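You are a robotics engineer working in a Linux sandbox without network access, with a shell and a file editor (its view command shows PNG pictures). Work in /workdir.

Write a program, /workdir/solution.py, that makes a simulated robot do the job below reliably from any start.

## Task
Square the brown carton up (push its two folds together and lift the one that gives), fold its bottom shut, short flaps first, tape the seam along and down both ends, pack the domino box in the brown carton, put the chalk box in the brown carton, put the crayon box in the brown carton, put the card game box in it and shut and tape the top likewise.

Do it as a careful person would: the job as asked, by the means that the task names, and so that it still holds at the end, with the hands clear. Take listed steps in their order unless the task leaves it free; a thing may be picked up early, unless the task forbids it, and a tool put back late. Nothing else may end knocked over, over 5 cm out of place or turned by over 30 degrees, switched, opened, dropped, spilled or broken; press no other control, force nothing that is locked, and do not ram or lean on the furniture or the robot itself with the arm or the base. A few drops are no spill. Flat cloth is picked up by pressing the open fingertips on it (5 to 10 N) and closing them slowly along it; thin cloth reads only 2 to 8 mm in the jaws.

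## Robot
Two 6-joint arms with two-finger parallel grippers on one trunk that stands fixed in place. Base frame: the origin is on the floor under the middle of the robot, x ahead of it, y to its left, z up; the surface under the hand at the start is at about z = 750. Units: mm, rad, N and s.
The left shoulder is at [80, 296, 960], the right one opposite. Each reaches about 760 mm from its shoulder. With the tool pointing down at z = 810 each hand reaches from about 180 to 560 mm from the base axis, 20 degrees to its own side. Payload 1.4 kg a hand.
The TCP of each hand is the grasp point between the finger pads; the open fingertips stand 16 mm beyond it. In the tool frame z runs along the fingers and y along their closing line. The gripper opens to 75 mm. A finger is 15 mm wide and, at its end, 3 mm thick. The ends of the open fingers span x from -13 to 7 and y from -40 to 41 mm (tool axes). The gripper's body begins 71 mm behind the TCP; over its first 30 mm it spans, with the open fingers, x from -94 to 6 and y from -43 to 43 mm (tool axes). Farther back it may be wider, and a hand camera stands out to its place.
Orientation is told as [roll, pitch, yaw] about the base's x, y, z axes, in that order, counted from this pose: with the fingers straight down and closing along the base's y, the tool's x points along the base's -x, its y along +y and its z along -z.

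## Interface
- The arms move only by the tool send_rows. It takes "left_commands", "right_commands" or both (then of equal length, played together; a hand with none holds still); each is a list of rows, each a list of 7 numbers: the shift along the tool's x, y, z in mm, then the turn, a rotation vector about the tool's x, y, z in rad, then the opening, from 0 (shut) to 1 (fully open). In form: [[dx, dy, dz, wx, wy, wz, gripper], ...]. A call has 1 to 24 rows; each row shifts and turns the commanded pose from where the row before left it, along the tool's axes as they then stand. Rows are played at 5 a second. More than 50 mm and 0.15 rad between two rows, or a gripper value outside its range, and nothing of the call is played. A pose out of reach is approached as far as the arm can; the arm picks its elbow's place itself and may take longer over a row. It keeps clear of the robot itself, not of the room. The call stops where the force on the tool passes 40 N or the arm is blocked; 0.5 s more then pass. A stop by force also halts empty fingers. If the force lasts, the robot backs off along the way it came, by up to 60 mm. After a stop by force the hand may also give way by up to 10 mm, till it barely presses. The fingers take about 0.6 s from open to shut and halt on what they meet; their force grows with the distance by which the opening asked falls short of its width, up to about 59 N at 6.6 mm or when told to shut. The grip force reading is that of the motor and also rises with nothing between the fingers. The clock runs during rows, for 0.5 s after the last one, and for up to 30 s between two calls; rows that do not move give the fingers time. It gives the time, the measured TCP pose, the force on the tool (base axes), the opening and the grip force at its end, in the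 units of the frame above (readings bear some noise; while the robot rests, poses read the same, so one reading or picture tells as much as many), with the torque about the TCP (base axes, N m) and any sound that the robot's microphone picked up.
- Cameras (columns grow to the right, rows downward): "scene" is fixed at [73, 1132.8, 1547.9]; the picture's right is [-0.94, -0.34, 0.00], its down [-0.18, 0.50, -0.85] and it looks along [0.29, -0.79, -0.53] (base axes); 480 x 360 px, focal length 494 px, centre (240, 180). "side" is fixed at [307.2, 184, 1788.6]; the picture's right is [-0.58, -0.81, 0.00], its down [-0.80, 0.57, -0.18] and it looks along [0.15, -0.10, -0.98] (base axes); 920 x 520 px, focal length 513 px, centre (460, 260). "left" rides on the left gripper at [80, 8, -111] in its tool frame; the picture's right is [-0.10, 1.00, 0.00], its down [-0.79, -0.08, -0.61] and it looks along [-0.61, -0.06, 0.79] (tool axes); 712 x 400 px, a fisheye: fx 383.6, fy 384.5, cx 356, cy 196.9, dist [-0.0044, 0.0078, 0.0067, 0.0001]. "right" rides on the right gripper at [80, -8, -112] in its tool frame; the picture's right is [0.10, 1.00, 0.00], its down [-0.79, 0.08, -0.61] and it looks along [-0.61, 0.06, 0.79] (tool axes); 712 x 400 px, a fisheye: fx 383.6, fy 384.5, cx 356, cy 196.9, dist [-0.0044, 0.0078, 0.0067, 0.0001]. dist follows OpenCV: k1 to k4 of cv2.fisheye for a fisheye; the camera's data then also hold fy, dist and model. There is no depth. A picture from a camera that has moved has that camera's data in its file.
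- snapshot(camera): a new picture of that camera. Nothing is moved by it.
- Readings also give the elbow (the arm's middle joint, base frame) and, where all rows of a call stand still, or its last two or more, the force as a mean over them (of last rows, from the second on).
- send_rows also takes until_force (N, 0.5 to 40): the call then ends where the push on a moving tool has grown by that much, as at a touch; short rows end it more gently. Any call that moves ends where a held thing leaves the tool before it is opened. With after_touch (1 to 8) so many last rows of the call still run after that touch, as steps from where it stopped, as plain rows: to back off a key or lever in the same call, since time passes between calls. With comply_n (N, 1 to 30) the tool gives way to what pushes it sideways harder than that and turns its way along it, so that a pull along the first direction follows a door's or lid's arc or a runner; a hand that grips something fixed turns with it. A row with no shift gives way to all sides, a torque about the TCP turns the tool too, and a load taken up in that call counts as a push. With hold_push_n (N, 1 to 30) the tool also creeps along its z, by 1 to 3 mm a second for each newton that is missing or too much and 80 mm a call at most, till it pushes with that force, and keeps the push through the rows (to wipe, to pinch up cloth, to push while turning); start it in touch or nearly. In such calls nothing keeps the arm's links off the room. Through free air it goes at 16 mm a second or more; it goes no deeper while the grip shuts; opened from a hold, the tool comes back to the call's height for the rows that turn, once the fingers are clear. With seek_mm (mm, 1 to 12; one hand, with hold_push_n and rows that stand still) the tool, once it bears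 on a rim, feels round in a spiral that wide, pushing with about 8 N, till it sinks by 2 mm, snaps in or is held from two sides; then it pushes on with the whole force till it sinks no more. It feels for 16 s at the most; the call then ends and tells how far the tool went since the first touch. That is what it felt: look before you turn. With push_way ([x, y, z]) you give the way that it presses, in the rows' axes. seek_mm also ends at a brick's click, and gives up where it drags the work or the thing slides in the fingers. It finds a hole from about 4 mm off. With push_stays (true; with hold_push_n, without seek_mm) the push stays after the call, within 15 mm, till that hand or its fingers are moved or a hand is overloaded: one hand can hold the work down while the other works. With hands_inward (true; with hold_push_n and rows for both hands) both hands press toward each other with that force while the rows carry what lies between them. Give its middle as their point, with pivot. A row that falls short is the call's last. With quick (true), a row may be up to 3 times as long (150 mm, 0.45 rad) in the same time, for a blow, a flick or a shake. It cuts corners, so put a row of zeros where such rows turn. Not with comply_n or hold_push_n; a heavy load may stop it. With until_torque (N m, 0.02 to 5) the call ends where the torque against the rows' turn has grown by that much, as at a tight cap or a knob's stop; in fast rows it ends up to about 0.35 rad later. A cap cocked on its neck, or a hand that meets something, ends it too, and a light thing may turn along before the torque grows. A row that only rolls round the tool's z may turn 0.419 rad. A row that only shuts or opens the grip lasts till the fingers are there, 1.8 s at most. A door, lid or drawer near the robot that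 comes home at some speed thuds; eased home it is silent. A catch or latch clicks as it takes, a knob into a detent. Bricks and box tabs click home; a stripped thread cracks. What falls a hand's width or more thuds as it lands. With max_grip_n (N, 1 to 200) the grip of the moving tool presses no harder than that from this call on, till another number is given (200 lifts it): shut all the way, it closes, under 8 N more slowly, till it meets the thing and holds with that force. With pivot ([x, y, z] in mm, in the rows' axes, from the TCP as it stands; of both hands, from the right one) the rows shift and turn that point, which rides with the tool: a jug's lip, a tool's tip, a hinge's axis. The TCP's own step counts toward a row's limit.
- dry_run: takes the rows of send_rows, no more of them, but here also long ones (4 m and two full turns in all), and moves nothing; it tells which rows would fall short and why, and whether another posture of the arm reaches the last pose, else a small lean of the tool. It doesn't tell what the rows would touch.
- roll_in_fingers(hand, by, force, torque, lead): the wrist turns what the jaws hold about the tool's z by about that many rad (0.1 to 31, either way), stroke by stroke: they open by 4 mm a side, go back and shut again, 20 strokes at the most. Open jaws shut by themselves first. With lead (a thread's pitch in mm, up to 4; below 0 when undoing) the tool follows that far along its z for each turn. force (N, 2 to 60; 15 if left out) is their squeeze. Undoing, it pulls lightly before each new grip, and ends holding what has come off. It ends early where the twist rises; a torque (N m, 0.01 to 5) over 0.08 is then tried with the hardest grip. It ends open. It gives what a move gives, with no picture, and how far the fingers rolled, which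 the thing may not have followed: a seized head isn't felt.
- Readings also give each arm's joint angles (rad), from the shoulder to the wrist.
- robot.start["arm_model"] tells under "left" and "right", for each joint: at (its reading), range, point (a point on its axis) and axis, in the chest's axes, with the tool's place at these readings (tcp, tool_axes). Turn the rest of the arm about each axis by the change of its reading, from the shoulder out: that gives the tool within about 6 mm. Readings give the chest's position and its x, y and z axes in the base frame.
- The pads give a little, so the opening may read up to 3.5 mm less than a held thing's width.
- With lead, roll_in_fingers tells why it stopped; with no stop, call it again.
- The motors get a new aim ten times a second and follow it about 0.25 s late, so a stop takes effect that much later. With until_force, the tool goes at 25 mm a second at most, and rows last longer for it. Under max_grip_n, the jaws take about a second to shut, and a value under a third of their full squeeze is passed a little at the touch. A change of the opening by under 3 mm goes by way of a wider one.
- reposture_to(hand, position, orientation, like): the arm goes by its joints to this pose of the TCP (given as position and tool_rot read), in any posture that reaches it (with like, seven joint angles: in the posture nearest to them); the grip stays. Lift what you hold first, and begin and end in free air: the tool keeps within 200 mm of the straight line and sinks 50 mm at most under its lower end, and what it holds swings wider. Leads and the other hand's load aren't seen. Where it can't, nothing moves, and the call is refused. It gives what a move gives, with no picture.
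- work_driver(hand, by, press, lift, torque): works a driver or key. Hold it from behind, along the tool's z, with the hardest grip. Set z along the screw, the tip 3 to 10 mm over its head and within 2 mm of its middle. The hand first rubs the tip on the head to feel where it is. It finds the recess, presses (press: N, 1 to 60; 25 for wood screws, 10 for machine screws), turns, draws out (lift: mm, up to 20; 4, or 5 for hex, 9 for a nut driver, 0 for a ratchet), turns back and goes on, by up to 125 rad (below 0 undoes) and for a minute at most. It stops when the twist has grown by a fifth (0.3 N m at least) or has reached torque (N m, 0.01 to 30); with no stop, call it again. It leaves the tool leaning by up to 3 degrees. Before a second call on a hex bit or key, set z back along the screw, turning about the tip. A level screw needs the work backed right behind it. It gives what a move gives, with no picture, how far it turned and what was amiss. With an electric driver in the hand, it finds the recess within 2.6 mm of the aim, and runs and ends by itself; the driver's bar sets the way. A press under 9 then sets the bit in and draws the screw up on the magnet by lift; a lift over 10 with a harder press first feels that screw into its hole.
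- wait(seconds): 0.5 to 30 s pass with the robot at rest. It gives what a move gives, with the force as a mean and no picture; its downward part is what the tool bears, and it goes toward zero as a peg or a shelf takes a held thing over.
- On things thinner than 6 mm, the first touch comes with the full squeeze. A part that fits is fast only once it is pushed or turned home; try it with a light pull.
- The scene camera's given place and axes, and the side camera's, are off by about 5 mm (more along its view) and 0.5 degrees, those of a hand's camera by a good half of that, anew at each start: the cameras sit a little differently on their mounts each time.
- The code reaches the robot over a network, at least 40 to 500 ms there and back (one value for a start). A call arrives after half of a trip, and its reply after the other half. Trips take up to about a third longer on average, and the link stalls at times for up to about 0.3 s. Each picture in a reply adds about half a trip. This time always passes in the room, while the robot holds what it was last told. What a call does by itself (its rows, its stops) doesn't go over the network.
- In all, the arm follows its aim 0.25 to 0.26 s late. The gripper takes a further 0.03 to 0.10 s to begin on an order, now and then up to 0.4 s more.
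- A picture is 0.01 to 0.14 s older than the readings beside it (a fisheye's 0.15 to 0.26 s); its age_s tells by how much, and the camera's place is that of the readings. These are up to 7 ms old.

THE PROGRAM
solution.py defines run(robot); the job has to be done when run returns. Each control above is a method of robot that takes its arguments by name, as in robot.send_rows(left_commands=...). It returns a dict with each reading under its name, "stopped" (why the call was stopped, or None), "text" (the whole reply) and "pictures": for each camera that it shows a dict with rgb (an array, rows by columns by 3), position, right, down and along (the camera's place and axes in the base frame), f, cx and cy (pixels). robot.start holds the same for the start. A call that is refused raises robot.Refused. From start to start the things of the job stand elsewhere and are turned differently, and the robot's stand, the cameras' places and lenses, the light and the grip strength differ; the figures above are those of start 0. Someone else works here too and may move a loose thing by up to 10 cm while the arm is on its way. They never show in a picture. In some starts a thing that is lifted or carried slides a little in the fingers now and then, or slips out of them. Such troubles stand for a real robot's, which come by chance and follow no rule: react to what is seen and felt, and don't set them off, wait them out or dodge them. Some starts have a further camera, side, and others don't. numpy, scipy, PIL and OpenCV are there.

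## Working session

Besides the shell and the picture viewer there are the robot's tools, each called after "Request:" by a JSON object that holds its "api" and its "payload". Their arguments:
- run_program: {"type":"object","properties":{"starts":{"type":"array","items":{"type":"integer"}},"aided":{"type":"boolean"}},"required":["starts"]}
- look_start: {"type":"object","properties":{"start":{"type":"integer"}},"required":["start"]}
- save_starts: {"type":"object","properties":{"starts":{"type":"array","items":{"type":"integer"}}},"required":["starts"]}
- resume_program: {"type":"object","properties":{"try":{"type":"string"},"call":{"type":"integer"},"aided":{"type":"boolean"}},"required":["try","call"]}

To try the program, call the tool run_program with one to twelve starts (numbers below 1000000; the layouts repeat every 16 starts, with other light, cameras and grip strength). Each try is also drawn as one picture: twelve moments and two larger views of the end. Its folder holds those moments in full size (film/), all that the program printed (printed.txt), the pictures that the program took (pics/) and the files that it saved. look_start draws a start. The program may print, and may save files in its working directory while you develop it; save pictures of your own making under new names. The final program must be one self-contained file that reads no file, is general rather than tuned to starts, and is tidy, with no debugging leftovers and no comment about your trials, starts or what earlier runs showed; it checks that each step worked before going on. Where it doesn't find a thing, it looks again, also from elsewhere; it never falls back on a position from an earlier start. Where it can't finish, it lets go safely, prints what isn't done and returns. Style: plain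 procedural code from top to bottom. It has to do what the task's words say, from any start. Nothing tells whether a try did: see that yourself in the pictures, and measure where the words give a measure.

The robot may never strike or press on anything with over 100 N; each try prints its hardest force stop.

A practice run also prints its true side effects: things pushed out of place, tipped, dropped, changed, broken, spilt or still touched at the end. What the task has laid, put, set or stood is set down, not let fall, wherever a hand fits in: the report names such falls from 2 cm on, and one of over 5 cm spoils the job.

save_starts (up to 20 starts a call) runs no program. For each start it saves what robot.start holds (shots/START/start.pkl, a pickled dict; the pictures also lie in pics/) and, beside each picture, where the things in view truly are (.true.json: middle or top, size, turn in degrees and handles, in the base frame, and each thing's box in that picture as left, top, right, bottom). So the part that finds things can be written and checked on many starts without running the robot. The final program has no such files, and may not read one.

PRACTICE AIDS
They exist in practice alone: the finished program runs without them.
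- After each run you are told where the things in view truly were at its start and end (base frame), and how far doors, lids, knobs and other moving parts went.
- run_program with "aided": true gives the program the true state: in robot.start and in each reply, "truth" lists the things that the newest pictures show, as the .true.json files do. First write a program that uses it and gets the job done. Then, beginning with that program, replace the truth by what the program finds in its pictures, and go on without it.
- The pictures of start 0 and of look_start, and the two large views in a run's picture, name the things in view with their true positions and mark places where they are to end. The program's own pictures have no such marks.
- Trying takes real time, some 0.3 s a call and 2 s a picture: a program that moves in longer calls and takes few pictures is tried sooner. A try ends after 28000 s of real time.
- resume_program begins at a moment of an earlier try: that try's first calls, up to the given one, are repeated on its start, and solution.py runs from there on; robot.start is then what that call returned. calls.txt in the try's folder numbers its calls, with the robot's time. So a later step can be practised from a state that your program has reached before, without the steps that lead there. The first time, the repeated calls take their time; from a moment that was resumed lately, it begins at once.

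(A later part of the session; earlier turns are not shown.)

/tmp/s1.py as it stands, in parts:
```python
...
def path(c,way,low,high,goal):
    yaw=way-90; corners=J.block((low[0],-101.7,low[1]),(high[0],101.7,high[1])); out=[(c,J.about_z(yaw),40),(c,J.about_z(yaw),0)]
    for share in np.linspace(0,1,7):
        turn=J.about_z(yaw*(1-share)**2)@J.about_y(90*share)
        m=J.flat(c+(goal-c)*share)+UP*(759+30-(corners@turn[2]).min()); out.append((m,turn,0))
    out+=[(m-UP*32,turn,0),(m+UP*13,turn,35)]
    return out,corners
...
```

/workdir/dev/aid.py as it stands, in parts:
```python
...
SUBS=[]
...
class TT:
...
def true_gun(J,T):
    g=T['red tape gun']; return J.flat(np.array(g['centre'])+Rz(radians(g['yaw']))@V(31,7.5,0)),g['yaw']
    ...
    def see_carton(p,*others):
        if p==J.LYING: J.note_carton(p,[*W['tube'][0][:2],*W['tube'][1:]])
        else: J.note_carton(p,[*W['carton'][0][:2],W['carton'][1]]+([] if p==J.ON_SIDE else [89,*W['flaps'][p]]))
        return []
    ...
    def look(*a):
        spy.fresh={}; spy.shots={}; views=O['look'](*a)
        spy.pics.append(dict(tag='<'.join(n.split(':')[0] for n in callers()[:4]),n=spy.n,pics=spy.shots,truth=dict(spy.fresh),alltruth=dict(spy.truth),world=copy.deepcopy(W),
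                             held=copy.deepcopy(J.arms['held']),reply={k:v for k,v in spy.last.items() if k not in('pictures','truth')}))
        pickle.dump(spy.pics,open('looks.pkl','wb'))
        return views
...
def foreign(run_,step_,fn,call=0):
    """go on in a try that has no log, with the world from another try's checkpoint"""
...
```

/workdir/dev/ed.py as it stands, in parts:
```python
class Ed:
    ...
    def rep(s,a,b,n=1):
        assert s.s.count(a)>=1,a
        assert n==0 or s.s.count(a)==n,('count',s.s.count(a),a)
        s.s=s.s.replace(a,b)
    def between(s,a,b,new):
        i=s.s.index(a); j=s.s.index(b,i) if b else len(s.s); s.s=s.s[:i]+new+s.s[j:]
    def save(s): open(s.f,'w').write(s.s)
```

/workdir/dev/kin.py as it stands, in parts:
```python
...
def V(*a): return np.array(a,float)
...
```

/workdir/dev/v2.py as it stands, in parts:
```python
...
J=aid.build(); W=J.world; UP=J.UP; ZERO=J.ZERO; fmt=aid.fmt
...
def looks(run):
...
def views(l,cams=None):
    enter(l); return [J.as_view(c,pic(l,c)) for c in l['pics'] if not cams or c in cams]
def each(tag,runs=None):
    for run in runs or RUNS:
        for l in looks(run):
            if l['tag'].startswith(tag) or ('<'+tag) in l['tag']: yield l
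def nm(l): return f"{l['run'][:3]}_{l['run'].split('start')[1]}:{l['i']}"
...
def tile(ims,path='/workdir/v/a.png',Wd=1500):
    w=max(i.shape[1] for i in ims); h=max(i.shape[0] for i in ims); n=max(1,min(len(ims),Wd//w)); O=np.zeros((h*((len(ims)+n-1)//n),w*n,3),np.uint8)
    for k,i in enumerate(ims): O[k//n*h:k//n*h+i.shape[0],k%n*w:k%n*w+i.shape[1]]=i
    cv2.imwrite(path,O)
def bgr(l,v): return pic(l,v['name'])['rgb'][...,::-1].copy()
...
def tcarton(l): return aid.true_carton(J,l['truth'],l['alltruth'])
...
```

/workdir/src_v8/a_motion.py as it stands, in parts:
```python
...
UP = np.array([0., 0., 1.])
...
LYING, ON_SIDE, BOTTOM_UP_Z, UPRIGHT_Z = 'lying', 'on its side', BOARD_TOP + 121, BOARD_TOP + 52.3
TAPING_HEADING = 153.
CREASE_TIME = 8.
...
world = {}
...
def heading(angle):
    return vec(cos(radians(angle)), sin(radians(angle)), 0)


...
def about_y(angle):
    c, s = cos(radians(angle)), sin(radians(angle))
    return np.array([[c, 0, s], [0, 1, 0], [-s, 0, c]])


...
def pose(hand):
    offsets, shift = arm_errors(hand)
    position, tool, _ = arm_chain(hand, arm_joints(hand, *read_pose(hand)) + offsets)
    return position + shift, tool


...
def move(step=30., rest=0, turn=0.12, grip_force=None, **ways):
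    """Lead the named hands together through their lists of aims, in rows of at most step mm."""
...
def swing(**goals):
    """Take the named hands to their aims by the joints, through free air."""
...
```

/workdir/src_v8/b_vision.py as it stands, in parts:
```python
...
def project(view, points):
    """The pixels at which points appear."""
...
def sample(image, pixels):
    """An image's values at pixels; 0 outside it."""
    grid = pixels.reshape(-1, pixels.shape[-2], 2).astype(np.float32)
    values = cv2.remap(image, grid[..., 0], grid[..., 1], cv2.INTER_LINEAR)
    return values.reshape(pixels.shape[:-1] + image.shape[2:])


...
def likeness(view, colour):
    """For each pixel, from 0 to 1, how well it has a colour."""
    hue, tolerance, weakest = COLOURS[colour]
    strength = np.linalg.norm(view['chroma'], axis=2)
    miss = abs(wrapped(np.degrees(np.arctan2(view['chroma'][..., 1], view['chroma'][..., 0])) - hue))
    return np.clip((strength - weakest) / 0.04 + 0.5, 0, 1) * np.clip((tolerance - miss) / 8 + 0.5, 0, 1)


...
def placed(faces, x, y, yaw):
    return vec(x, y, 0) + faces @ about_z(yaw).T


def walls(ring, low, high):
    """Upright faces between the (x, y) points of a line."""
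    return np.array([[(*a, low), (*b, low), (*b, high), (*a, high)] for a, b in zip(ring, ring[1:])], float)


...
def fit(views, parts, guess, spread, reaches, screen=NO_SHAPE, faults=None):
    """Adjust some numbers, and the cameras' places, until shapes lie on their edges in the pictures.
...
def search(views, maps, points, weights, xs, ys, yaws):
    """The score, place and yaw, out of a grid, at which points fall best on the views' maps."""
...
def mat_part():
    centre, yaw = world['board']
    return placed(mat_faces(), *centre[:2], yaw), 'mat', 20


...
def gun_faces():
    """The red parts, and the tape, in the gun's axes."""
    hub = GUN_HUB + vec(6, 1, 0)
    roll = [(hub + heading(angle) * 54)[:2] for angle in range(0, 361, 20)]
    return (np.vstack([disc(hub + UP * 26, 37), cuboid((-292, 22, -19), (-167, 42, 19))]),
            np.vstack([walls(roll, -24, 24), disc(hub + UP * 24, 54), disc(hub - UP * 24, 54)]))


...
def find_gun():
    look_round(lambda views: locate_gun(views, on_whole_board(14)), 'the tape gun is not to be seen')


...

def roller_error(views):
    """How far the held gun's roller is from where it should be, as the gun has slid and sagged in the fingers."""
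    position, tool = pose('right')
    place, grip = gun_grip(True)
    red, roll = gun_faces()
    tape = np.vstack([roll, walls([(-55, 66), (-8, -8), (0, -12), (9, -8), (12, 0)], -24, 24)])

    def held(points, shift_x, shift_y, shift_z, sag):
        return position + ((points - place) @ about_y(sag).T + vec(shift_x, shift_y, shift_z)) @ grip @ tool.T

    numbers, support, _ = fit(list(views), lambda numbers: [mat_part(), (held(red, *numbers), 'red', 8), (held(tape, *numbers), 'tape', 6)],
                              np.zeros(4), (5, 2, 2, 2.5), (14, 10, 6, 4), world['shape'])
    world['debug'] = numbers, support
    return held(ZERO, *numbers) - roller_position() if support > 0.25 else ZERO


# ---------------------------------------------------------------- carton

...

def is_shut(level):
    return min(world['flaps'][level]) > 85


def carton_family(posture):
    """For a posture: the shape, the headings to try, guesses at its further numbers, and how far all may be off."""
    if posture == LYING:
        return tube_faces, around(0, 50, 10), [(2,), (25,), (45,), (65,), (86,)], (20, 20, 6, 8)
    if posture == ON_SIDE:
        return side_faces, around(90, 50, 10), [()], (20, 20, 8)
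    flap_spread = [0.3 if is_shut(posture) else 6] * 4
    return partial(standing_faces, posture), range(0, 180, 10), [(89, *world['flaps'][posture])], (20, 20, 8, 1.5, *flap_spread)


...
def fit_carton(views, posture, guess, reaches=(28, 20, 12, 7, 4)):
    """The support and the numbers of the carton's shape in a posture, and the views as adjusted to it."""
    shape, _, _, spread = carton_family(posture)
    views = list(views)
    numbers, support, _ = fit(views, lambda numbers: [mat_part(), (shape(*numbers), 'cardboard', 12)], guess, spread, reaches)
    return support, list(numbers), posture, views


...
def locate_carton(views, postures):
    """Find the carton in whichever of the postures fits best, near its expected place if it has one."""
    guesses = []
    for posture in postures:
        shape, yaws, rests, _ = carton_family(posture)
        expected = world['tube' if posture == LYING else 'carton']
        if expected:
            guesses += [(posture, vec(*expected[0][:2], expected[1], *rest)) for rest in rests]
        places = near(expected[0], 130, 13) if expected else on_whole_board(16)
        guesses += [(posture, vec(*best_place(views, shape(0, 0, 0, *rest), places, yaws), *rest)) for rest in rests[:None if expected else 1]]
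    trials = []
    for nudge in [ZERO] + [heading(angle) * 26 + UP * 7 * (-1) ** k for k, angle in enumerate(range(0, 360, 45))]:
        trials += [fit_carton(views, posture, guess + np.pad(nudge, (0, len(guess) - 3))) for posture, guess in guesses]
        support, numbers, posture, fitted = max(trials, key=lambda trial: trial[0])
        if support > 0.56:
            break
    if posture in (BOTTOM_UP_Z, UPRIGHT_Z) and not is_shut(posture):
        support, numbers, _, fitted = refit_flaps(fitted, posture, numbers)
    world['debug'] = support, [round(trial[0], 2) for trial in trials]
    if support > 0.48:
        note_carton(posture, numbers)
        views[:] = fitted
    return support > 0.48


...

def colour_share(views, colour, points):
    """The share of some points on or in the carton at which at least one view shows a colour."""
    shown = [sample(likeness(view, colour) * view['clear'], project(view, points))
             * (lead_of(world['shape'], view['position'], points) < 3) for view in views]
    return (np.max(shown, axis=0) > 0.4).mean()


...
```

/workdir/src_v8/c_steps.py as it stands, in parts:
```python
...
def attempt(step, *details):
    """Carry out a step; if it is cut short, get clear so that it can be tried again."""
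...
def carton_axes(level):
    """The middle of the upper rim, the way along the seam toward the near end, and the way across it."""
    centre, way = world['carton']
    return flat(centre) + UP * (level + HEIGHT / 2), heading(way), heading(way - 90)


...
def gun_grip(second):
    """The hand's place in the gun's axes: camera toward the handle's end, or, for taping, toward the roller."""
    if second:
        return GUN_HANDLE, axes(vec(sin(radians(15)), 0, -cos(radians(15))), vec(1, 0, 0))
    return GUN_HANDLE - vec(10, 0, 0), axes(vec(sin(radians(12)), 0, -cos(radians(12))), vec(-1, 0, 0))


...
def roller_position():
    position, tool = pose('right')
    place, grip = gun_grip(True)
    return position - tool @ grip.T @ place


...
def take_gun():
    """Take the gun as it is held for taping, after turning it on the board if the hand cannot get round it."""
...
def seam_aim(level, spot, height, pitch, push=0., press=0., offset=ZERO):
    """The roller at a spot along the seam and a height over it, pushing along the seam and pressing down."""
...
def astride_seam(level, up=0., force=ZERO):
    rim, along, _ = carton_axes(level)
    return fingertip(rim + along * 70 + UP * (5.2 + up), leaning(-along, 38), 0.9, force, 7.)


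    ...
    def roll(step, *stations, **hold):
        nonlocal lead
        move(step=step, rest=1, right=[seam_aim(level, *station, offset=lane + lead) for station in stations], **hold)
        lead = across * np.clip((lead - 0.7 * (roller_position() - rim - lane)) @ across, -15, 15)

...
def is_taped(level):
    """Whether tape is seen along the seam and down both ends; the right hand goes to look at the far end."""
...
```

```bash
cd /workdir; cat > dev/tp.sh <<'E'
grep "run_tape" runs/$1/trace.txt | sed 's/.*run_tape:\([0-9]*\).*| C \([0-9-]* [0-9-]*\).*roller/\1/; s/heard: //' | tr '\n' '|' | sed 's/|819/\n819/g'; echo; grep "roller\|is_taped\|FAIL" runs/$1/vis.txt | cut -c1-150
E
bash dev/tp.sh 064_start114
```

```text
819 -149 -9 63 |820 -149 -9 63 |830 -149 -9 63 |831 -147 -8 63 |832 -139 -4 -57 |833 -119 -0 -60 |834 -116 -1 -60 |836 -117 -2 -31 rip|837 -115 1 -2 rip|838 -113 -3 38 |840 -87 -5 31 |842 -87 -2 14 |843 -86 0 12 rip|844 -51 -1 12 rip|846 -52 -0 12 |847 -51 0 12 |849 -19 0 12 rip|849 5 2 13 rip|849 26 0 13 rip|849 51 -2 12 rip|849 69 -2 13 rip|851 73 -1 13 |852 135 -6 -10 |853 116 -4 -8 rip|854 114 -2 -30 rip|855 116 3 -55 rip|856 115 4 -59 snap|857 144 5 -56 |858 143 4 40 |859 144 3 40 |860 -141 -4 68 |861 -141 -4 68 |
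5 c289 ok roller -2.9 -5.0 -3.9 e 1.0 -1.7 1.7 (([4.,-0.9,0.7,-1.5]),(0.35)) cpu1
7 c337 ok is_taped True [(1.0),(1.0),(1.0)] cpu1
9 c355 FAIL back_off Stopped('stopped in row 1 (right hand): the held thing left the tool; the commanded pose is now the measured one') take_gun:764<a
```

```bash
cd /workdir; tail -12 runs/064_start114/trace.txt | sed 's/| C [^|]* t [-0-9? ]*/|/' | cut -c1-250; cat > solution.py <<'E'
import sys; sys.path.insert(0,'/workdir/dev')
import aid
aid.SUBS.append(("    roll(8, (98, 18, 44),","    lane = lane + across * world['aside']\n    roll(8, (98, 18, 44),"))
def fn(J,spy):
    J.see_carton(J.BOTTOM_UP_Z)
    for aside in (25,0,0):
        J.world['aside']=aside
        J.attempt(J.apply_tape,J.BOTTOM_UP_Z); t=J.is_taped(J.BOTTOM_UP_Z); print(aside,t)
        if t: break
        J.find_gun()
run=aid.foreign('062_start114',4,fn,234)
E
```

```text
347 t526 grip_gun:713<take_gun:763 r[-2 -1 2 F -0 -0 -0 w56] |
348 t528 look:93<handle_stays:420  |
352 t530 grip_gun:715<take_gun:763 r[2 -0 2 F 1 1 0 w56] |
353 t532 grip_gun:716<take_gun:763 r[1 0 1 F -0 -0 2 w22] |
354 t533 grip_gun:720<take_gun:763 r[10 2 14 F -1 1 -1 w0] |
355 t534 take_gun:764<apply_tape:865 r[10 4 -75 F -0 0 -0 w0] |stopped in row 1 (right hand): the held thing left the tool; the commanded pose is now the measured one
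356 t535 back_off:9<run:999 l[-0 -3 -2 F 0 -0 -0 w75] |
357 t536 back_off:9<run:999 r[0 0 0 F -0 -0 -0 w19] |red  502 -404 788 y48 t0 
358 t537 REPOSTURE back_off:15<run:999 l[-0 -1 -1 F -1 0 0 w75] |
359 t540 back_off:14<run:999 r[-1 -1 -7 F -0 0 -1 w19] |
360 t541 REPOSTURE back_off:15<run:999 r[-0 0 -3 F -1 -0 0 w19] |
361 t546 back_off:21<run:999 l[1 -1 1 F 0 -0 -0 w75] r[0 1 0 F -0 -0 -1 w75] |
```

Request:
{"api": "resume_program", "payload": {"try": "061_start114", "call": 234, "aided": true}}

```text
start 114: the program ran to its end; ended at 650 s after 184 calls; force stops 0; side effects: none; picture: runs/065_start114/film.png
truly, at the start (base frame, mm): brown carton middle [490.0, 80.0, 761.0], turned -90.0 degrees; domino box middle [629.0, 297.0, 777.0], turned 171.0 degrees; brown carton inside top [445.0, 80.0, 832.0], turned -90.0 degrees; chalk box middle [423.0, -220.0, 774.0], turned 179.0 degrees; crayon box middle [482.0, 348.0, 773.0], turned 139.0 degrees; card game box middle [535.0, -225.0, 771.0], turned 5.0 degrees; brown carton left bottom flap middle [408.0, 110.0, 767.0], turned to 0.0 degrees (shut 90.0, open 0.0); brown carton front bottom flap middle [404.0, 80.0, 761.0], turned to 0.0 degrees (shut 90.0, open 0.0); base tier left door middle [436.0, 487.0, 871.0], turned to 0.0 degrees (shut 0.0, open 150.0); brown carton left wall middle [490.0, 110.0, 767.0], turned to 2.0 degrees (shut 90.0, open 0.0); red tape gun middle [499.0, -350.0, 788.0], turned 0.0 degrees; base tier front snap bead middle [545.0, 489.0, 967.0], slid to 0.0 (shut 0.0, open 4.0); brown carton left top flap middle [572.0, 110.0, 767.0], turned to 0.0 degrees (shut 90.0, open 0.0); black work board middle [490.0, 10.0, 754.0], turned -90.0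 degrees; base tier door frame middle [545.0, 487.0, 846.0], turned to 90.0 degrees (shut 0.0, open 90.0); brown carton front top flap middle [576.0, 80.0, 761.0], turned to 0.0 degrees (shut 90.0, open 0.0)
truly, at the end (base frame, mm): brown carton middle [366.0, -55.0, 880.0], turned -27.0 degrees; domino box middle [629.0, 297.0, 777.0], turned 171.0 degrees; brown carton inside top [398.0, 9.0, 925.0], turned -27.0 degrees; chalk box middle [351.0, -298.0, 774.0], turned 165.0 degrees; crayon box middle [481.0, 359.0, 773.0], turned -180.0 degrees; card game box middle [570.0, -225.0, 771.0], turned -90.0 degrees; brown carton left bottom flap middle [340.0, 38.0, 927.0], turned to 90.0 degrees (shut 90.0, open 0.0); brown carton left wall middle [308.0, 54.0, 880.0], turned to 88.6 degrees (shut 90.0, open 0.0); brown carton front bottom flap middle [382.0, -23.0, 931.0], turned to 90.3 degrees (shut 90.0, open 0.0); brown carton back bottom flap middle [417.0, 40.0, 931.0], turned to 90.3 degrees (shut 90.0, open 0.0); brown carton back wall middle [433.0, 72.0, 880.0], turned to 91.4 degrees (shut 90.0, open 0.0); brown carton right bottom flap middle [459.0, -20.0, 927.0], turned to 90.0 degrees (shut 90.0, open 0.0); brown carton left top flap middle [308.0, 54.0, 798.0], turned to 0.0 degrees (shut 90.0, open 0.0); brown carton front top flap middle [366.0, -54.0, 794.0], turned to 1.4 degrees (shut 90.0, open 0.0); brown carton right wall middle [490.0, -37.0, 880.0], turned to 88.6 degrees (shut 90.0, open 0.0); brown carton back top flap middle [433.0, 73.0, 794.0], turned to -1.0 degrees (shut 90.0, open 0.0)
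truly, parts that move: brown carton left bottom flap turns from 90 (shut) to 0 (open) degrees: 0 at the start, 0 to 90 on the way, 90 at the end; brown carton front bottom flap turns from 90 (shut) to 0 (open) degrees: 0 at the start, 0 to 90.4 on the way, 90.3 at the end; base tier left door turns from 0 (shut) to 150 (open) degrees: 0 at the start, 0 to 0 on the way, 0 at the end; brown carton left wall turns from 90 (shut) to 0 (open) degrees: 2 at the start, 2 to 88.8 on the way, 88.6 at the end; base tier front snap bead slides from 0 (shut) to 4 (open) mm: 0 at the start, 0 to 0 on the way, 0 at the end; brown carton left top flap turns from 90 (shut) to 0 (open) degrees: 0 at the start, 0 to 0 on the way, 0 at the end; base tier door frame turns from 0 (shut) to 90 (open) degrees: 90 at the start, 90 to 90 on the way, 90 at the end; brown carton front top flap turns from 90 (shut) to 0 (open) degrees: 0 at the start, 0 to 1.7 on the way, 1.4 at the end
25 False
0 True
All steps are done.
t 650.4 cpu 11 MB 183 C 399 9 880 top -0.00 0.00 -1.00 az 153 th 89 b 90 90 90 90 t 0 ? 1 -1
```

```bash
cd /workdir; bash dev/tp.sh 065_start114
```

```text
819 -150 -7 63 |820 -150 -7 63 |830 -148 -7 63 |831 -148 -7 63 |832 -143 -3 -54 |833 -119 -1 -59 |834 -116 -1 -60 |836 -117 -2 -29 rip|837 -110 8 5 rip|838 -115 -3 38 |840 -88 -3 32 |842 -88 -1 14 |843 -86 -1 12 |844 -53 1 12 rip|846 -52 1 12 |847 -53 1 12 |849 -21 2 12 rip|849 4 2 13 rip|849 27 1 12 rip|849 47 -1 13 rip|849 72 -1 12 rip|851 84 -1 13 |853 130 19 -8 rip|854 115 20 -8 |855 116 24 -31 |856 115 28 -54 |857 117 30 -60 snap|858 146 31 -56 |859 144 27 39 |860 143 27 39 |861 -144 1 67 |862 -144 1 67 
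819 -144 -2 62 |820 -144 -2 62 |830 -145 -3 61 |831 -145 0 61 |832 -141 3 -55 |833 -116 10 -59 |834 -116 8 -57 |836 -117 7 -31 rip|837 -115 11 0 rip|838 -114 10 39 |840 -85 5 30 |842 -89 7 12 rip|843 -85 8 12 |844 -51 9 12 rip|846 -54 9 13 |847 -51 9 12 |849 -19 11 12 rip|849 3 11 13 rip, rip|849 26 9 12 rip|849 49 6 13 rip|849 70 5 13 rip|851 83 5 12 |853 130 4 -8 rip|854 116 3 -7 rip|855 116 6 -31 rip|856 115 10 -52 rip|857 117 10 -58 snap|858 144 10 -55 |859 144 11 43 |860 145 10 43 |861 -138 7 61 |862 -138 7 61 |
5 c289 ok roller -3.0 -5.3 -5.3 e 0.5 -2.3 2.1 (([5.4,-1.1,0.5,-1.6]),(0.35)) cpu1
7 c338 FAIL is_taped False [(1.0),(0.11),(1.0)] cpu1
11 c369 FAIL roller -2.4 -4.5 -7.4 e 0.8 -9.4 1.8 (([7.4,-1.3,2.8,-0.7]),(0.35)) cpu1
13 c418 ok is_taped True [(1.0),(1.0),(1.0)] cpu0
```

```bash
cd /workdir; cat > dev/tstat.py <<'E'
import re,glob,sys,numpy as np
np.set_printoptions(linewidth=200,precision=1,suppress=True)
P=[]
for f in sorted(glob.glob('runs/*/trace.txt')):
    r=f.split('/')[1]
    if r<sys.argv[1]: continue
    cur=[]
    for l in open(f):
        m=re.search(r'roller (\S+) (\S+) (\S+)',l)
        if m and ' roll:' in l: cur.append((*map(float,m.groups()),'rip' in l))
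        if 'snap' in l and 'heard' in l and cur: P.append((r,np.array(cur))); cur=[]
        if 'look:' in l and 'run_tape' in l: cur=[]
for r,c in P:
    print(r[:3]+r[9:],' '.join(f"{a:3.0f}{'*' if k else ' '}" for _,a,_,k in c))
print(P[-1][1][:,0])
E
python3 dev/tstat.py 055
```

```text
058101  -4    6    5    5*   5*   4    0    2    5*   8*   7*   9*   7*   3*   4*  -6*   8    4*   4*   6*  10 
058101  -5    1    1*   6*
058101   5*  -1    0    5    5*   4*   6*   4*   2*   3*   2* -17*   9    4*   2*   2*
058101   5 
058104   5    7    6    9*   8*   7    5    7   12*   8*  10*  11*   9*   8*   6* -17*  20   10*   8*   7*   8 
058104   0    3    6*  10*
058104  18*  -6   -2    4    9*   6*   5*   7*   3*   4*   3* -21*  17    1*   0*   3*
058104   7 
058105   3    1    6    7*   7*   8   -1    6    6*   6*   9*  11*   6*   6*   6* -15*  14    6*   7*   7*   9 
058107   6    4    3    4*   7*   6    5   10    9*   8*  12*  12*  11*  10*   8*  -8*  15   10*  11*  13*  16 
058107  -7   -1   -0*   5*
058107   7*  -7   -4    0    5*   3*   4*   5*   3*   2*   4* -18*  10    4*   4*   5*
058107   7*
058108  -2    1    1    7*   6*   3   -0    5    5*   5*   8*   7*   5*   2*   1* -15*  14    3*   1*   3*   7 
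058108  -1    3    4*   4*
058108   5*   4*  -0    3    7*   6*   6*   5*   3*   1*   3* -20*  15    3*   2*   2*
058108   6 
058109   1    4    3    2*   2*   2   -3    2    4*   3*   5*   5*   3*   2*   1* -23*  13    1*   0*   1*   6 
058109   1    3    3*   7*
058109   7*   1    0    1    3*   3*   5*   5*   1*   3*   2* -17*   8   -0*   1*   2*
058109   6 
058110   1    5    3    2*   2*   3   -3    2    5*   3*   6*   6*   5*   4*   4* -17*   9    2*   2*   3*   8 
058110   0    3    2*   7*
058110   6*  -1   -2    1    4*   3*   4*   5*   2*   3*   2*   1*  -3   -3*   3*   5*
058110   7 
058111   2    5    4    5*   4*   2   -2    6    6*   4*   8*   8*   9*   7*   6* -12*  13    7*   8*   9*  10 
058111  -1    2    1*   6*
058111   3*  -4   -6    1    5*   1*   1*   2*   1*   1*   0* -18*   6    2*   2*   0*
058111   5*
05899  -4    0   -2    5*   5*   1   -3    3    1*   3*   3*   3*   1*  -0*  -0* -19*   7    0*  -3*  -1*   1 
05899   2    1    1*   6*
05899   5*   2   -1    3    2*   2*   2*   2*   1*  -0*   1* -26*  11    4*  -1*  -1*
05899   1 
062127  -2    4    2    2*   2*   1   -2    1    2*   3*   5*   6*   4*   3*   3*   5*  -2   -3*   5*   7*   7 
063114  -1    1    0    2*   2*   1   -4    5    2*   2*   4*   5*   2*   1*   0*   1*  -3   -5*  -1*   4*   5 
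064114  -4   -0   -1   -2*   1*  -3   -5   -2    0*  -1*   0*   2*   0*  -2*  -2*  -1   -6   -4*  -2*   3*   4 
065114  -3   -1   -1   -2*   8*  -3   -3   -1   -1    1*   2*   2*   1*  -1*  -1*  -1   19*  20   24   28   30 
065114   3   10    8    7*  11*  10    5    7*   8    9*  11*  11*   9*   6*   5*   5    4*   3*   6*  10*  10 
[-141. -116. -116. -117. -115. -114.  -85.  -89.  -85.  -51.  -19.    3.   26.   49.   70.   83.  130.  116.  116.  115.  117.]
```

```bash
cd /workdir; cat > dev/t_roll.py <<'E'
import sys; sys.path.insert(0,'dev')
from v2 import *
np.set_printoptions(precision=1,suppress=True,linewidth=200)
def trials(vs,starts,spread,reaches):
    position, tool = J.pose('right'); place, grip = J.gun_grip(True); red, roll = J.gun_faces()
    tape = np.vstack([roll, J.walls([(-55, 66), (-8, -8), (0, -12), (9, -8), (12, 0)], -24, 24)])
    def held(points, sx, sy, sz, sag): return position + ((points - place) @ J.about_y(sag).T + V(sx,sy,sz)) @ grip @ tool.T
    out=[]
    for g in starts:
        n,s,_=J.fit(list(vs), lambda n: [J.mat_part(), (held(red,*n),'red',8),(held(tape,*n),'tape',6)], V(*g), spread, reaches, W['shape'])
        out.append((s,n,held(ZERO,*n)-J.roller_position()))
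    return out
for l in each('run_tape'):
    if l['run']<'058': continue
    try: vs=views(l)
    except Exception as ex: print(nm(l),ex); continue
    true=lib.true_gun(l['truth']['red tape gun'],J.pose('right')[1]@J.gun_grip(True)[1].T)[0]-J.roller_position()
    ac=J.heading(W['carton'][1]-90)
    o=trials(vs,[(2,-1,z,s) for s,z in ((-1,1),(-7,-3),(-13,-6),(5,3),(11,6))],(5,2,3,3),(14,10,6,4))
    print(nm(l),len(vs),f'true {true@ac:.0f} |',' '.join(f'{s:.2f}:{e@ac:.0f}' for s,n,e in o),max(o,key=lambda t:t[0])[1])
E
python3 dev/t_roll.py 2>&1 | tail -32
```

```text
Traceback (most recent call last):
  File "/workdir/dev/t_roll.py", line 13, in <module>
    for l in each('run_tape'):
             ~~~~^^^^^^^^^^^^
  File "/workdir/dev/v2.py", line 27, in each
    for l in looks(run):
             ~~~~~^^^^^
  File "/workdir/dev/v2.py", line 17, in looks
    assert p['file'] is None or p['file'].endswith(c+'.png'),(run,i,c,p['file'])
           ^^^^^^^^^^^^^^^^^^^^^^^^^^^^^^^^^^^^^^^^^^^^^^^^^
AssertionError: ('057_start43', 0, 'left', '/workdir/runs/057_start43/pics/324_side.png')
```

```bash
cd /workdir; sed -i "s/for l in each('run_tape'):/for l in each('run_tape',[r for r in RUNS if r[:3] in('058','062','063','064','065')]):/" dev/t_roll.py; ls runs/065_start114/pics | grep png | head -12 | tr '\n' ' '; python3 dev/t_roll.py 2>&1 | tail -32
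```

```text
278_left.png 279_right.png 280_scene.png 281_side.png 285_right.png 286_scene.png 287_side.png 291_right.png 292_scene.png 293_side.png 306_right.png 307_scene.png 058_101:25 4 true 1 | 0.51:-5 0.48:-8 0.44:-17 0.50:-5 0.31:29 [ 2.4 -2.4  2.7 -0.7]
058_101:52 4 true 0 | 0.49:-4 0.47:-7 0.34:-21 0.47:-3 0.31:29 [ 1.4 -2.3  2.6 -0.3]
058_104:22 4 true 14 | 0.56:7 0.51:-4 0.33:-32 0.57:9 0.55:15 [ 5.7 -3.8  5.9  4.3]
058_104:49 4 true -2 | 0.57:-9 0.53:-11 0.41:-23 0.55:-8 0.36:25 [ 1.3 -2.8  4.5 -1.2]
058_105:22 4 true -4 | 0.40:-7 0.37:-11 0.27:-36 0.39:-7 0.27:31 [ 3.4 -0.3  4.9 -0.7]
058_107:21 4 true -1 | 0.54:-6 0.48:-13 0.46:-40 0.45:5 0.40:24 [-0.9 -0.8  2.2 -1. ]
058_107:53 4 true -5 | 0.51:-4 0.47:-19 0.51:-41 0.48:3 0.36:31 [  1.2  -0.7  -5.  -13.8]
058_108:25 4 true -0 | 0.57:-4 0.54:-7 0.39:-35 0.54:6 0.52:14 [ 0.3 -1.6  2.3 -0.3]
058_108:52 4 true -0 | 0.65:-5 0.55:-13 0.45:-33 0.56:3 0.41:27 [-0.3 -0.9  2.8 -0.5]
058_109:25 4 true 0 | 0.58:-4 0.57:-10 0.44:-20 0.59:-4 0.37:32 [-0.3 -3.1  4.8  0.4]
058_109:52 4 true -2 | 0.56:-5 0.58:-9 0.45:-16 0.49:7 0.33:27 [ 1.1 -2.8  1.5 -2.2]
058_110:25 4 true -3 | 0.61:-7 0.58:-8 0.52:-19 0.58:2 0.50:8 [ 2.  -1.   3.9 -0.8]
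058_110:52 4 true -6 | 0.56:-11 0.52:-12 0.40:-37 0.46:-3 0.35:27 [ 3.7 -0.6  5.4 -1.6]
058_111:28 4 true 1 | 0.47:-7 0.52:-23 0.41:-25 0.43:-2 0.34:21 [ 0.9  1.1  1.  -6.5]
058_111:55 4 true -1 | 0.43:-8 0.51:-22 0.47:-35 0.41:10 0.36:25 [ 1.4  1.1  1.  -6.3]
058_99:27 4 true -1 | 0.47:-4 0.50:-16 0.49:-34 0.40:1 0.37:40 [ 3.1 -2.4  3.5 -3.7]
058_99:54 4 true 0 | 0.46:-6 0.50:-12 0.45:-32 0.39:3 0.33:31 [ 1.3 -2.2  4.4 -2.2]
062_114:27 4 true 46 | 0.28:-6 0.24:-21 0.20:-40 0.28:9 0.29:36 [ 2.3 -1.6  7.  12.7]
062_127:27 4 true 3 | 0.48:-2 0.45:-8 0.34:-20 0.46:-1 0.32:29 [ 1.9 -2.9  3.7  0.5]
063_114:5 4 true -3 | 0.40:-10 0.44:-33 0.42:-36 0.35:-1 0.23:23 [ 4.  -0.3 -0.  -9.7]
064_114:5 4 true -5 | 0.36:-7 0.36:-20 0.40:-37 0.36:-3 0.24:22 [  4.2  -1.   -0.6 -11.1]
065_114:5 4 true -4 | 0.34:-8 0.40:-29 0.42:-38 0.35:-3 0.23:21 [  5.1  -0.8  -1.7 -11.8]
065_114:11 4 true 3 | 0.39:-6 0.39:-28 0.25:-36 0.33:3 0.27:18 [ 7.4 -0.7  1.2 -7.8]
```

```bash
cd /workdir; grep -H "left the tool" runs/*/trace.txt | sed 's/runs.//; s/.trace.txt//; s/| C [^|]* t [-0-9? ]*/|/; s/stopped in row/ row/; s/the held thing left the tool; the commanded pose is now the measured one//' | cut -c1-220; grep -H "slipped" runs/*/vis.txt | cut -c1-150; grep -l "left the tool" runs/*/printed.txt
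```

```text
052_start24:78 t113  l[-48 8 -1 F 2 1 1 w14] r[-3 -55 -23 F -1 0 -1 w44] | row 14 (left hand): 
054_start32:257 t367 lay_gun:712<take_gun:747 r[-39 44 13 F -1 0 -0 w0] | row 7 (right hand): 
054_start34:464 t702 lift_away:124<put_in_carton:895 r[4 2 2 F 3 0 1 w26] |card 578 -156 771 y-84 t0  row 3 (right hand): 
054_start36:398 t596 lift_away:124<put_in_carton:895 l[1 -1 -1 F -1 0 -1 w22] |cray 334 261 773 y-102 t0  row 2 (left hand): 
054_start41:180 t300 lay_gun:712<take_gun:747 r[6 21 6 F 1 0 0 w0] | row 7 (right hand): 
058_start103:185 t230 grip_box:208<pick_box:223 r[-1 -2 -2 F 1 -0 1 w24] |card 492 -331 771 y-69 t0  row 3 (right hand): 
058_start104:36 t56 approach:123<set_box_down:233 l[-34 -2 156 F 2 -0 1 w14] |domi 486 359 777 y-48 t0 heard: thud  row 8 (left hand): 
064_start114:355 t534 take_gun:764<apply_tape:865 r[10 4 -75 F -0 0 -0 w0] | row 1 (right hand): 
runs/027_start14/printed.txt
runs/052_start24/printed.txt
runs/064_start114/printed.txt
```

```bash
cd /workdir; cat > solution.py <<'E'
import sys; sys.path.insert(0,'/workdir/dev')
import aid
def fn(J,spy):
    level=J.BOTTOM_UP_Z
    J.see_carton(level); J.take_gun(); J.swing(right=J.seam_aim(level,-160,75,80))
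    rim,along,across=J.carton_axes(level)
    J.move(rest=1,right=[J.seam_aim(level,-150,75,80)])
    J.swing(left=J.astride_seam(level,75)); J.look()
    J.move(rest=1,right=[J.seam_aim(level,-150,40,80)]); J.look()
    J.move(rest=1,left=[J.astride_seam(level,110)]); J.look()
    J.move(step=10,rest=1,left=[J.astride_seam(level,30),J.astride_seam(level,0,-J.UP*17)]); J.look()
    J.move(rest=1,right=[J.seam_aim(level,-150,15,80)]); J.look()
    for a in (-30,15,35):
        J.move(rest=1,right=[J.seam_aim(level,-150,15,80,offset=across*a)]); J.look()
run=aid.foreign('062_start114',4,fn,234)
E
```

```text
(no output)
```

Request:
{"api": "resume_program", "payload": {"try": "061_start114", "call": 234, "aided": true}}

```text
start 114: the program ran to its end; ended at 440 s after 99 calls; force stops 0; side effects: toy carton back bottom is still touched; toy carton front bottom is still touched; tape gun is still touched; picture: runs/066_start114/film.png
truly, at the start (base frame, mm): brown carton middle [490.0, 80.0, 761.0], turned -90.0 degrees; domino box middle [629.0, 297.0, 777.0], turned 171.0 degrees; brown carton inside top [445.0, 80.0, 832.0], turned -90.0 degrees; chalk box middle [423.0, -220.0, 774.0], turned 179.0 degrees; crayon box middle [482.0, 348.0, 773.0], turned 139.0 degrees; card game box middle [535.0, -225.0, 771.0], turned 5.0 degrees; brown carton left bottom flap middle [408.0, 110.0, 767.0], turned to 0.0 degrees (shut 90.0, open 0.0); brown carton front bottom flap middle [404.0, 80.0, 761.0], turned to 0.0 degrees (shut 90.0, open 0.0); base tier left door middle [436.0, 487.0, 871.0], turned to 0.0 degrees (shut 0.0, open 150.0); brown carton left wall middle [490.0, 110.0, 767.0], turned to 2.0 degrees (shut 90.0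, open 0.0); red tape gun middle [499.0, -350.0, 788.0], turned 0.0 degrees; base tier front snap bead middle [545.0, 489.0, 967.0], slid to 0.0 (shut 0.0, open 4.0); brown carton left top flap middle [572.0, 110.0, 767.0], turned to 0.0 degrees (shut 90.0, open 0.0); black work board middle [490.0, 10.0, 754.0], turned -90.0 degrees; base tier door frame middle [545.0, 487.0, 846.0], turned to 90.0 degrees (shut 0.0, open 90.0); brown carton front top flap middle [576.0, 80.0, 761.0], turned to 0.0 degrees (shut 90.0, open 0.0)
truly, at the end (base frame, mm): brown carton middle [363.0, -45.0, 880.0], turned -27.0 degrees; domino box middle [629.0, 297.0, 777.0], turned 171.0 degrees; brown carton inside top [396.0, 19.0, 925.0], turned -27.0 degrees; chalk box middle [351.0, -297.0, 774.0], turned 165.0 degrees; crayon box middle [481.0, 359.0, 773.0], turned -180.0 degrees; card game box middle [570.0, -225.0, 771.0], turned -90.0 degrees; brown carton left bottom flap middle [339.0, 48.0, 927.0], turned to 90.0 degrees (shut 90.0, open 0.0); brown carton left wall middle [307.0, 65.0, 880.0], turned to 88.6 degrees (shut 90.0, open 0.0); red tape gun middle [563.0, -32.0, 1089.0], turned -4.0 degrees; brown carton back bottom flap middle [416.0, 50.0, 932.0], turned to 88.6 degrees (shut 90.0, open 0.0); brown carton front bottom flap middle [380.0, -13.0, 931.0], turned to 90.3 degrees (shut 90.0, open 0.0); brown carton back wall middle [432.0, 81.0, 880.0], turned to 91.4 degrees (shut 90.0, open 0.0); brown carton right bottom flap middle [457.0, -11.0, 927.0], turned to 90.0 degrees (shut 90.0, open 0.0); brown carton left top flap middle [307.0, 65.0, 798.0], turned to 0.0 degrees (shut 90.0, open 0.0); brown carton back top flap middle [432.0, 81.0, 794.0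], turned to 0.9 degrees (shut 90.0, open 0.0); brown carton front top flap middle [364.0, -44.0, 794.0], turned to 1.4 degrees (shut 90.0, open 0.0)
truly, parts that move: brown carton left bottom flap turns from 90 (shut) to 0 (open) degrees: 0 at the start, 0 to 90 on the way, 90 at the end; brown carton front bottom flap turns from 90 (shut) to 0 (open) degrees: 0 at the start, 0 to 90.3 on the way, 90.3 at the end; base tier left door turns from 0 (shut) to 150 (open) degrees: 0 at the start, 0 to 0 on the way, 0 at the end; brown carton left wall turns from 90 (shut) to 0 (open) degrees: 2 at the start, 2 to 88.8 on the way, 88.6 at the end; base tier front snap bead slides from 0 (shut) to 4 (open) mm: 0 at the start, 0 to 0 on the way, 0 at the end; brown carton left top flap turns from 90 (shut) to 0 (open) degrees: 0 at the start, 0 to 0 on the way, 0 at the end; base tier door frame turns from 0 (shut) to 90 (open) degrees: 90 at the start, 90 to 90 on the way, 90 at the end; brown carton front top flap turns from 90 (shut) to 0 (open) degrees: 0 at the start, 0 to 1.4 on the way, 1.4 at the end
All steps are done.
t 439.1 cpu 6 MB 173 C 398 18 880 top -0.00 -0.00 -1.00 az 153 th 89 b 90 90 90 89 t 0 ? 1 1
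```

```bash
cd /workdir; python3 - <<'E'
import sys; sys.path.insert(0,'dev')
from v2 import *
L=looks('066_start114'); print([l['tag'][:12] for l in L])
ims=[]
for l in L[-8:]:
    vs=views(l,['left']); v=vs[0]; im=bgr(l,v); ims.append(im[:, 120:600])
tile(ims,Wd=1500)
E
```

```text
['see_carton<r', 'see_gun<gun_', 'handle_stays', 'see_gun<gun_', 'handle_stays', 'run', 'run', 'run', 'run', 'run', 'run', 'run', 'run']
```

View /workdir/v/a.png

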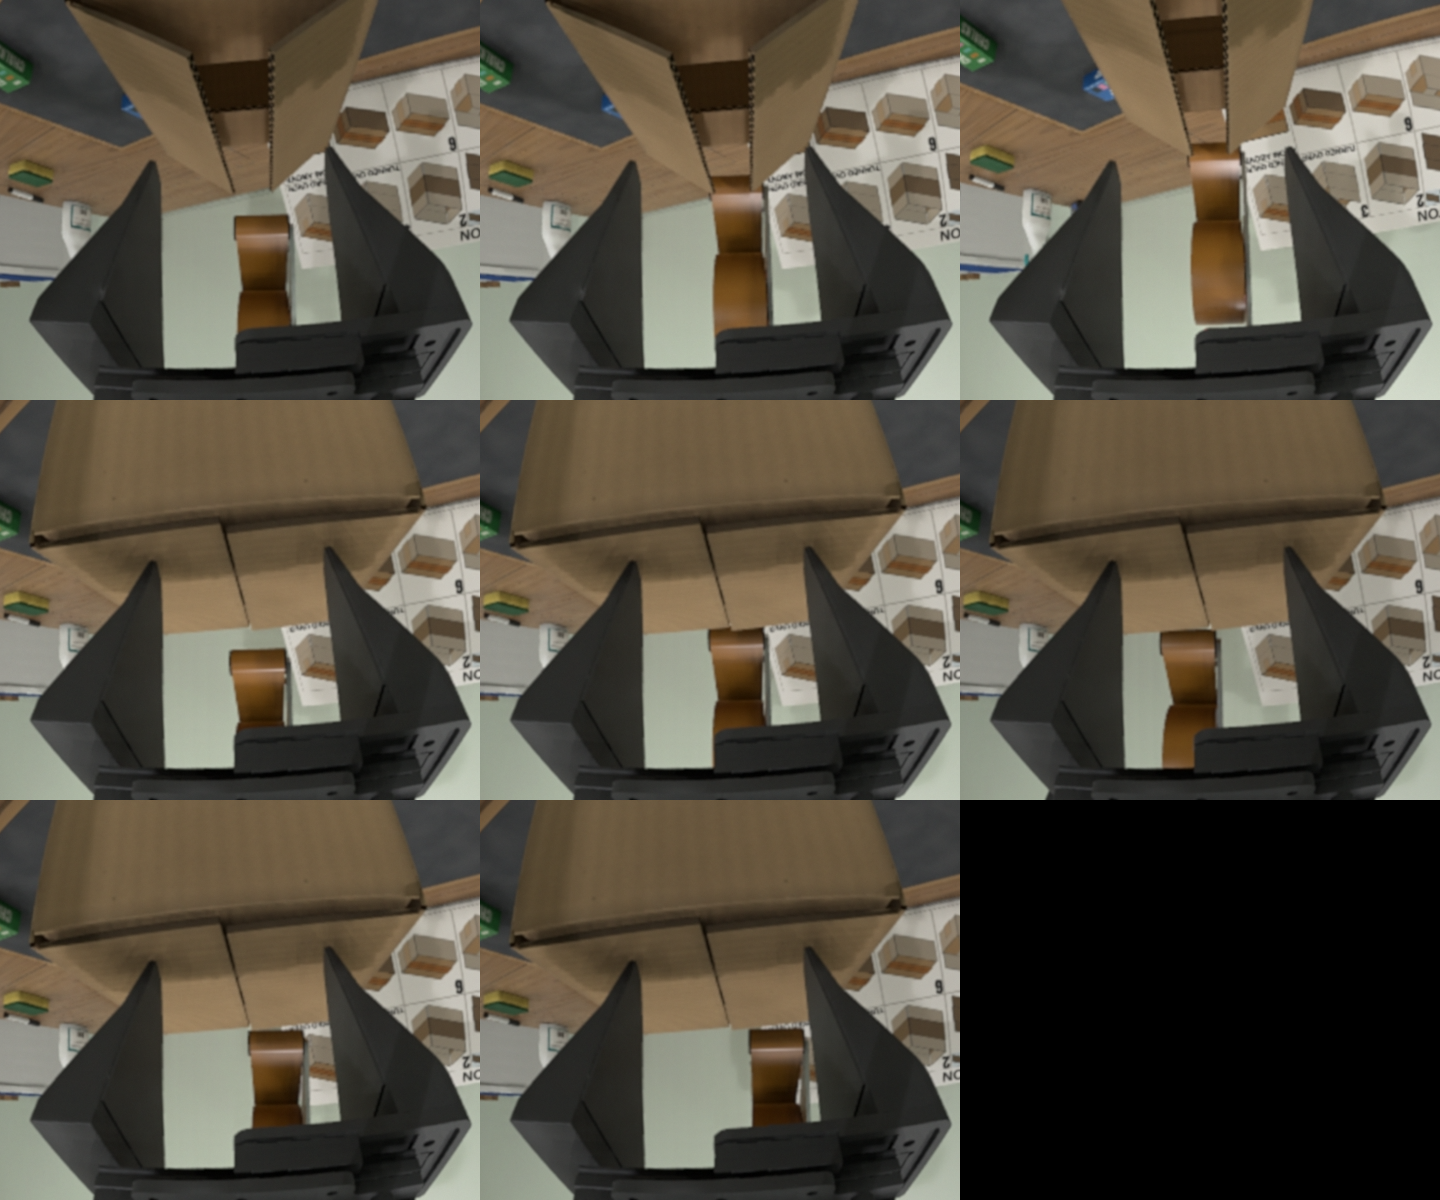

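```bash
cd /workdir; cp -r src src_v9; python3 - <<'E'
import sys; sys.path.insert(0,'dev')
from ed import Ed
e=Ed('src/b_vision.py')
e.between("def roller_error(views):","# ---------------------------------------------------------------- carton","")
e.between("def is_shut(level):","def carton_family","""def is_shut(flaps):
    return len(flaps) == 4 and min(flaps) > 85


""")
e.rep("""    flap_spread = [0.3 if is_shut(posture) else 6] * 4
    return partial(standing_faces, posture), range(0, 180, 10), [(89, *world['flaps'][posture])], (20, 20, 8, 1.5, *flap_spread)
""","""    return partial(standing_faces, posture), range(0, 180, 10), [(89, *world['flaps'][posture])], (20, 20, 8, 1.5, 6, 6, 6, 6)
""")
e.rep("""    views = list(views)
    numbers, support, _ = fit(""","""    views, spread = list(views), spread[:4] + (0.3,) * 4 if is_shut(guess[4:]) else spread
    numbers, support, _ = fit(""")
e.rep("and not is_shut(posture):","and not is_shut(world['flaps'][posture]):")
e.rep("def colour_share(views","""def fit_flaps(views, level, flaps):
    \"\"\"The standing carton fitted near its last place with its upper flaps at given angles.\"\"\"
    centre, way = world['carton']
    return fit_carton(views, level, [*centre[:2], way, 89, *flaps], (16, 11, 7, 4))


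def roller_error(level):
    \"\"\"How far aside and up the roller is from its read place, as the left hand sees the tape beyond the shut flaps; or None.\"\"\"
    centre, way = world['carton']
    _, (x, y, yaw, *_), _, (view, *_) = fit_flaps(look(), level, SHUT)
    strip = np.array([(ahead, np.interp(ahead, [-55, -8], [66, -8]), aside) for ahead in range(-35, 22, 2) for aside in range(-33, 34, 2)])
    inside = (strip[:, 0] < 12) & (abs(strip[:, 2]) < 24)
    position, tool = pose('right')
    place, grip = gun_grip(True)
    shifts = np.array([heading(way - 90) * aside + UP * up for aside in range(-30, 31) for up in range(-24, 25, 2)])
    points = placed(position + (strip - place) @ grip @ tool.T + shifts[:, None] - centre, x, y, yaw - way)
    scores = sample(likeness(view, 'tape') * view['clear'], project(view, points)) @ np.where(inside, 1 / inside.sum(), -1 / (~inside).sum())
    world['debug'] = scores.max()
    return shifts[scores.argmax()] if scores.max() > 0.5 else None


def colour_share(views""")
e.save()
e=Ed('src/a_motion.py')
e.rep("TAPING_HEADING = 153.","# Angles of the four upper flaps: shut, and as they spring back from there.\nSHUT, SPRUNG = (90., 90., 90., 90.), (53., 88., 53., 88.)\nTAPING_HEADING = 153.")
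e.save()
E
cat > dev/t_roll.py <<'E'
import sys; sys.path.insert(0,'dev')
from v2 import *
np.set_printoptions(precision=1,suppress=True,linewidth=200)
ims=[]
for l in looks('066_start114')[-5:]:
    vs=views(l); J.look=lambda *a:list(vs); t=time.time()
    got=J.roller_error(J.BOTTOM_UP_Z); rim,al,ac=J.carton_axes(J.BOTTOM_UP_Z); A=np.array([al,ac,UP])
    tr=lib.true_gun(l['truth']['red tape gun'],J.pose('right')[1]@J.gun_grip(True)[1].T)[0]
    tc=tcarton(l)[1]; At=np.array([J.heading(tc[2]),J.heading(tc[2]-90),UP])
    true=At@(tr-V(tc[0],tc[1],rim[2]))-A@(J.roller_position()-rim)
    print(nm(l),'got',None if got is None else A@got,'true',true,round(W['debug'],2),round(time.time()-t,1))
    ims.append(cv2.cvtColor((J.likeness(vs[0],'tape')*vs[0]['clear']*200+vs[0]['clear']*50).astype(np.uint8),cv2.COLOR_GRAY2BGR)[:,120:600])
tile(ims)
E
python3 dev/t_roll.py
```

```text
066_114:8 got [-0.  8. -8.] true [ 5.6  8.6 -6. ] 0.76 0.3
066_114:9 got [-0.  4. 22.] true [ 5.7  8.3 -6.8] 0.8 0.2
066_114:10 got [-0.  6. 18.] true [ 8.8 11.4 -6.3] 0.81 0.2
066_114:11 got [-0.  4. 24.] true [ 7.7 10.2 -6.2] 0.83 0.2
066_114:12 got [-0.  6. 22.] true [ 6.5  9.9 -6.1] 0.84 0.2
```

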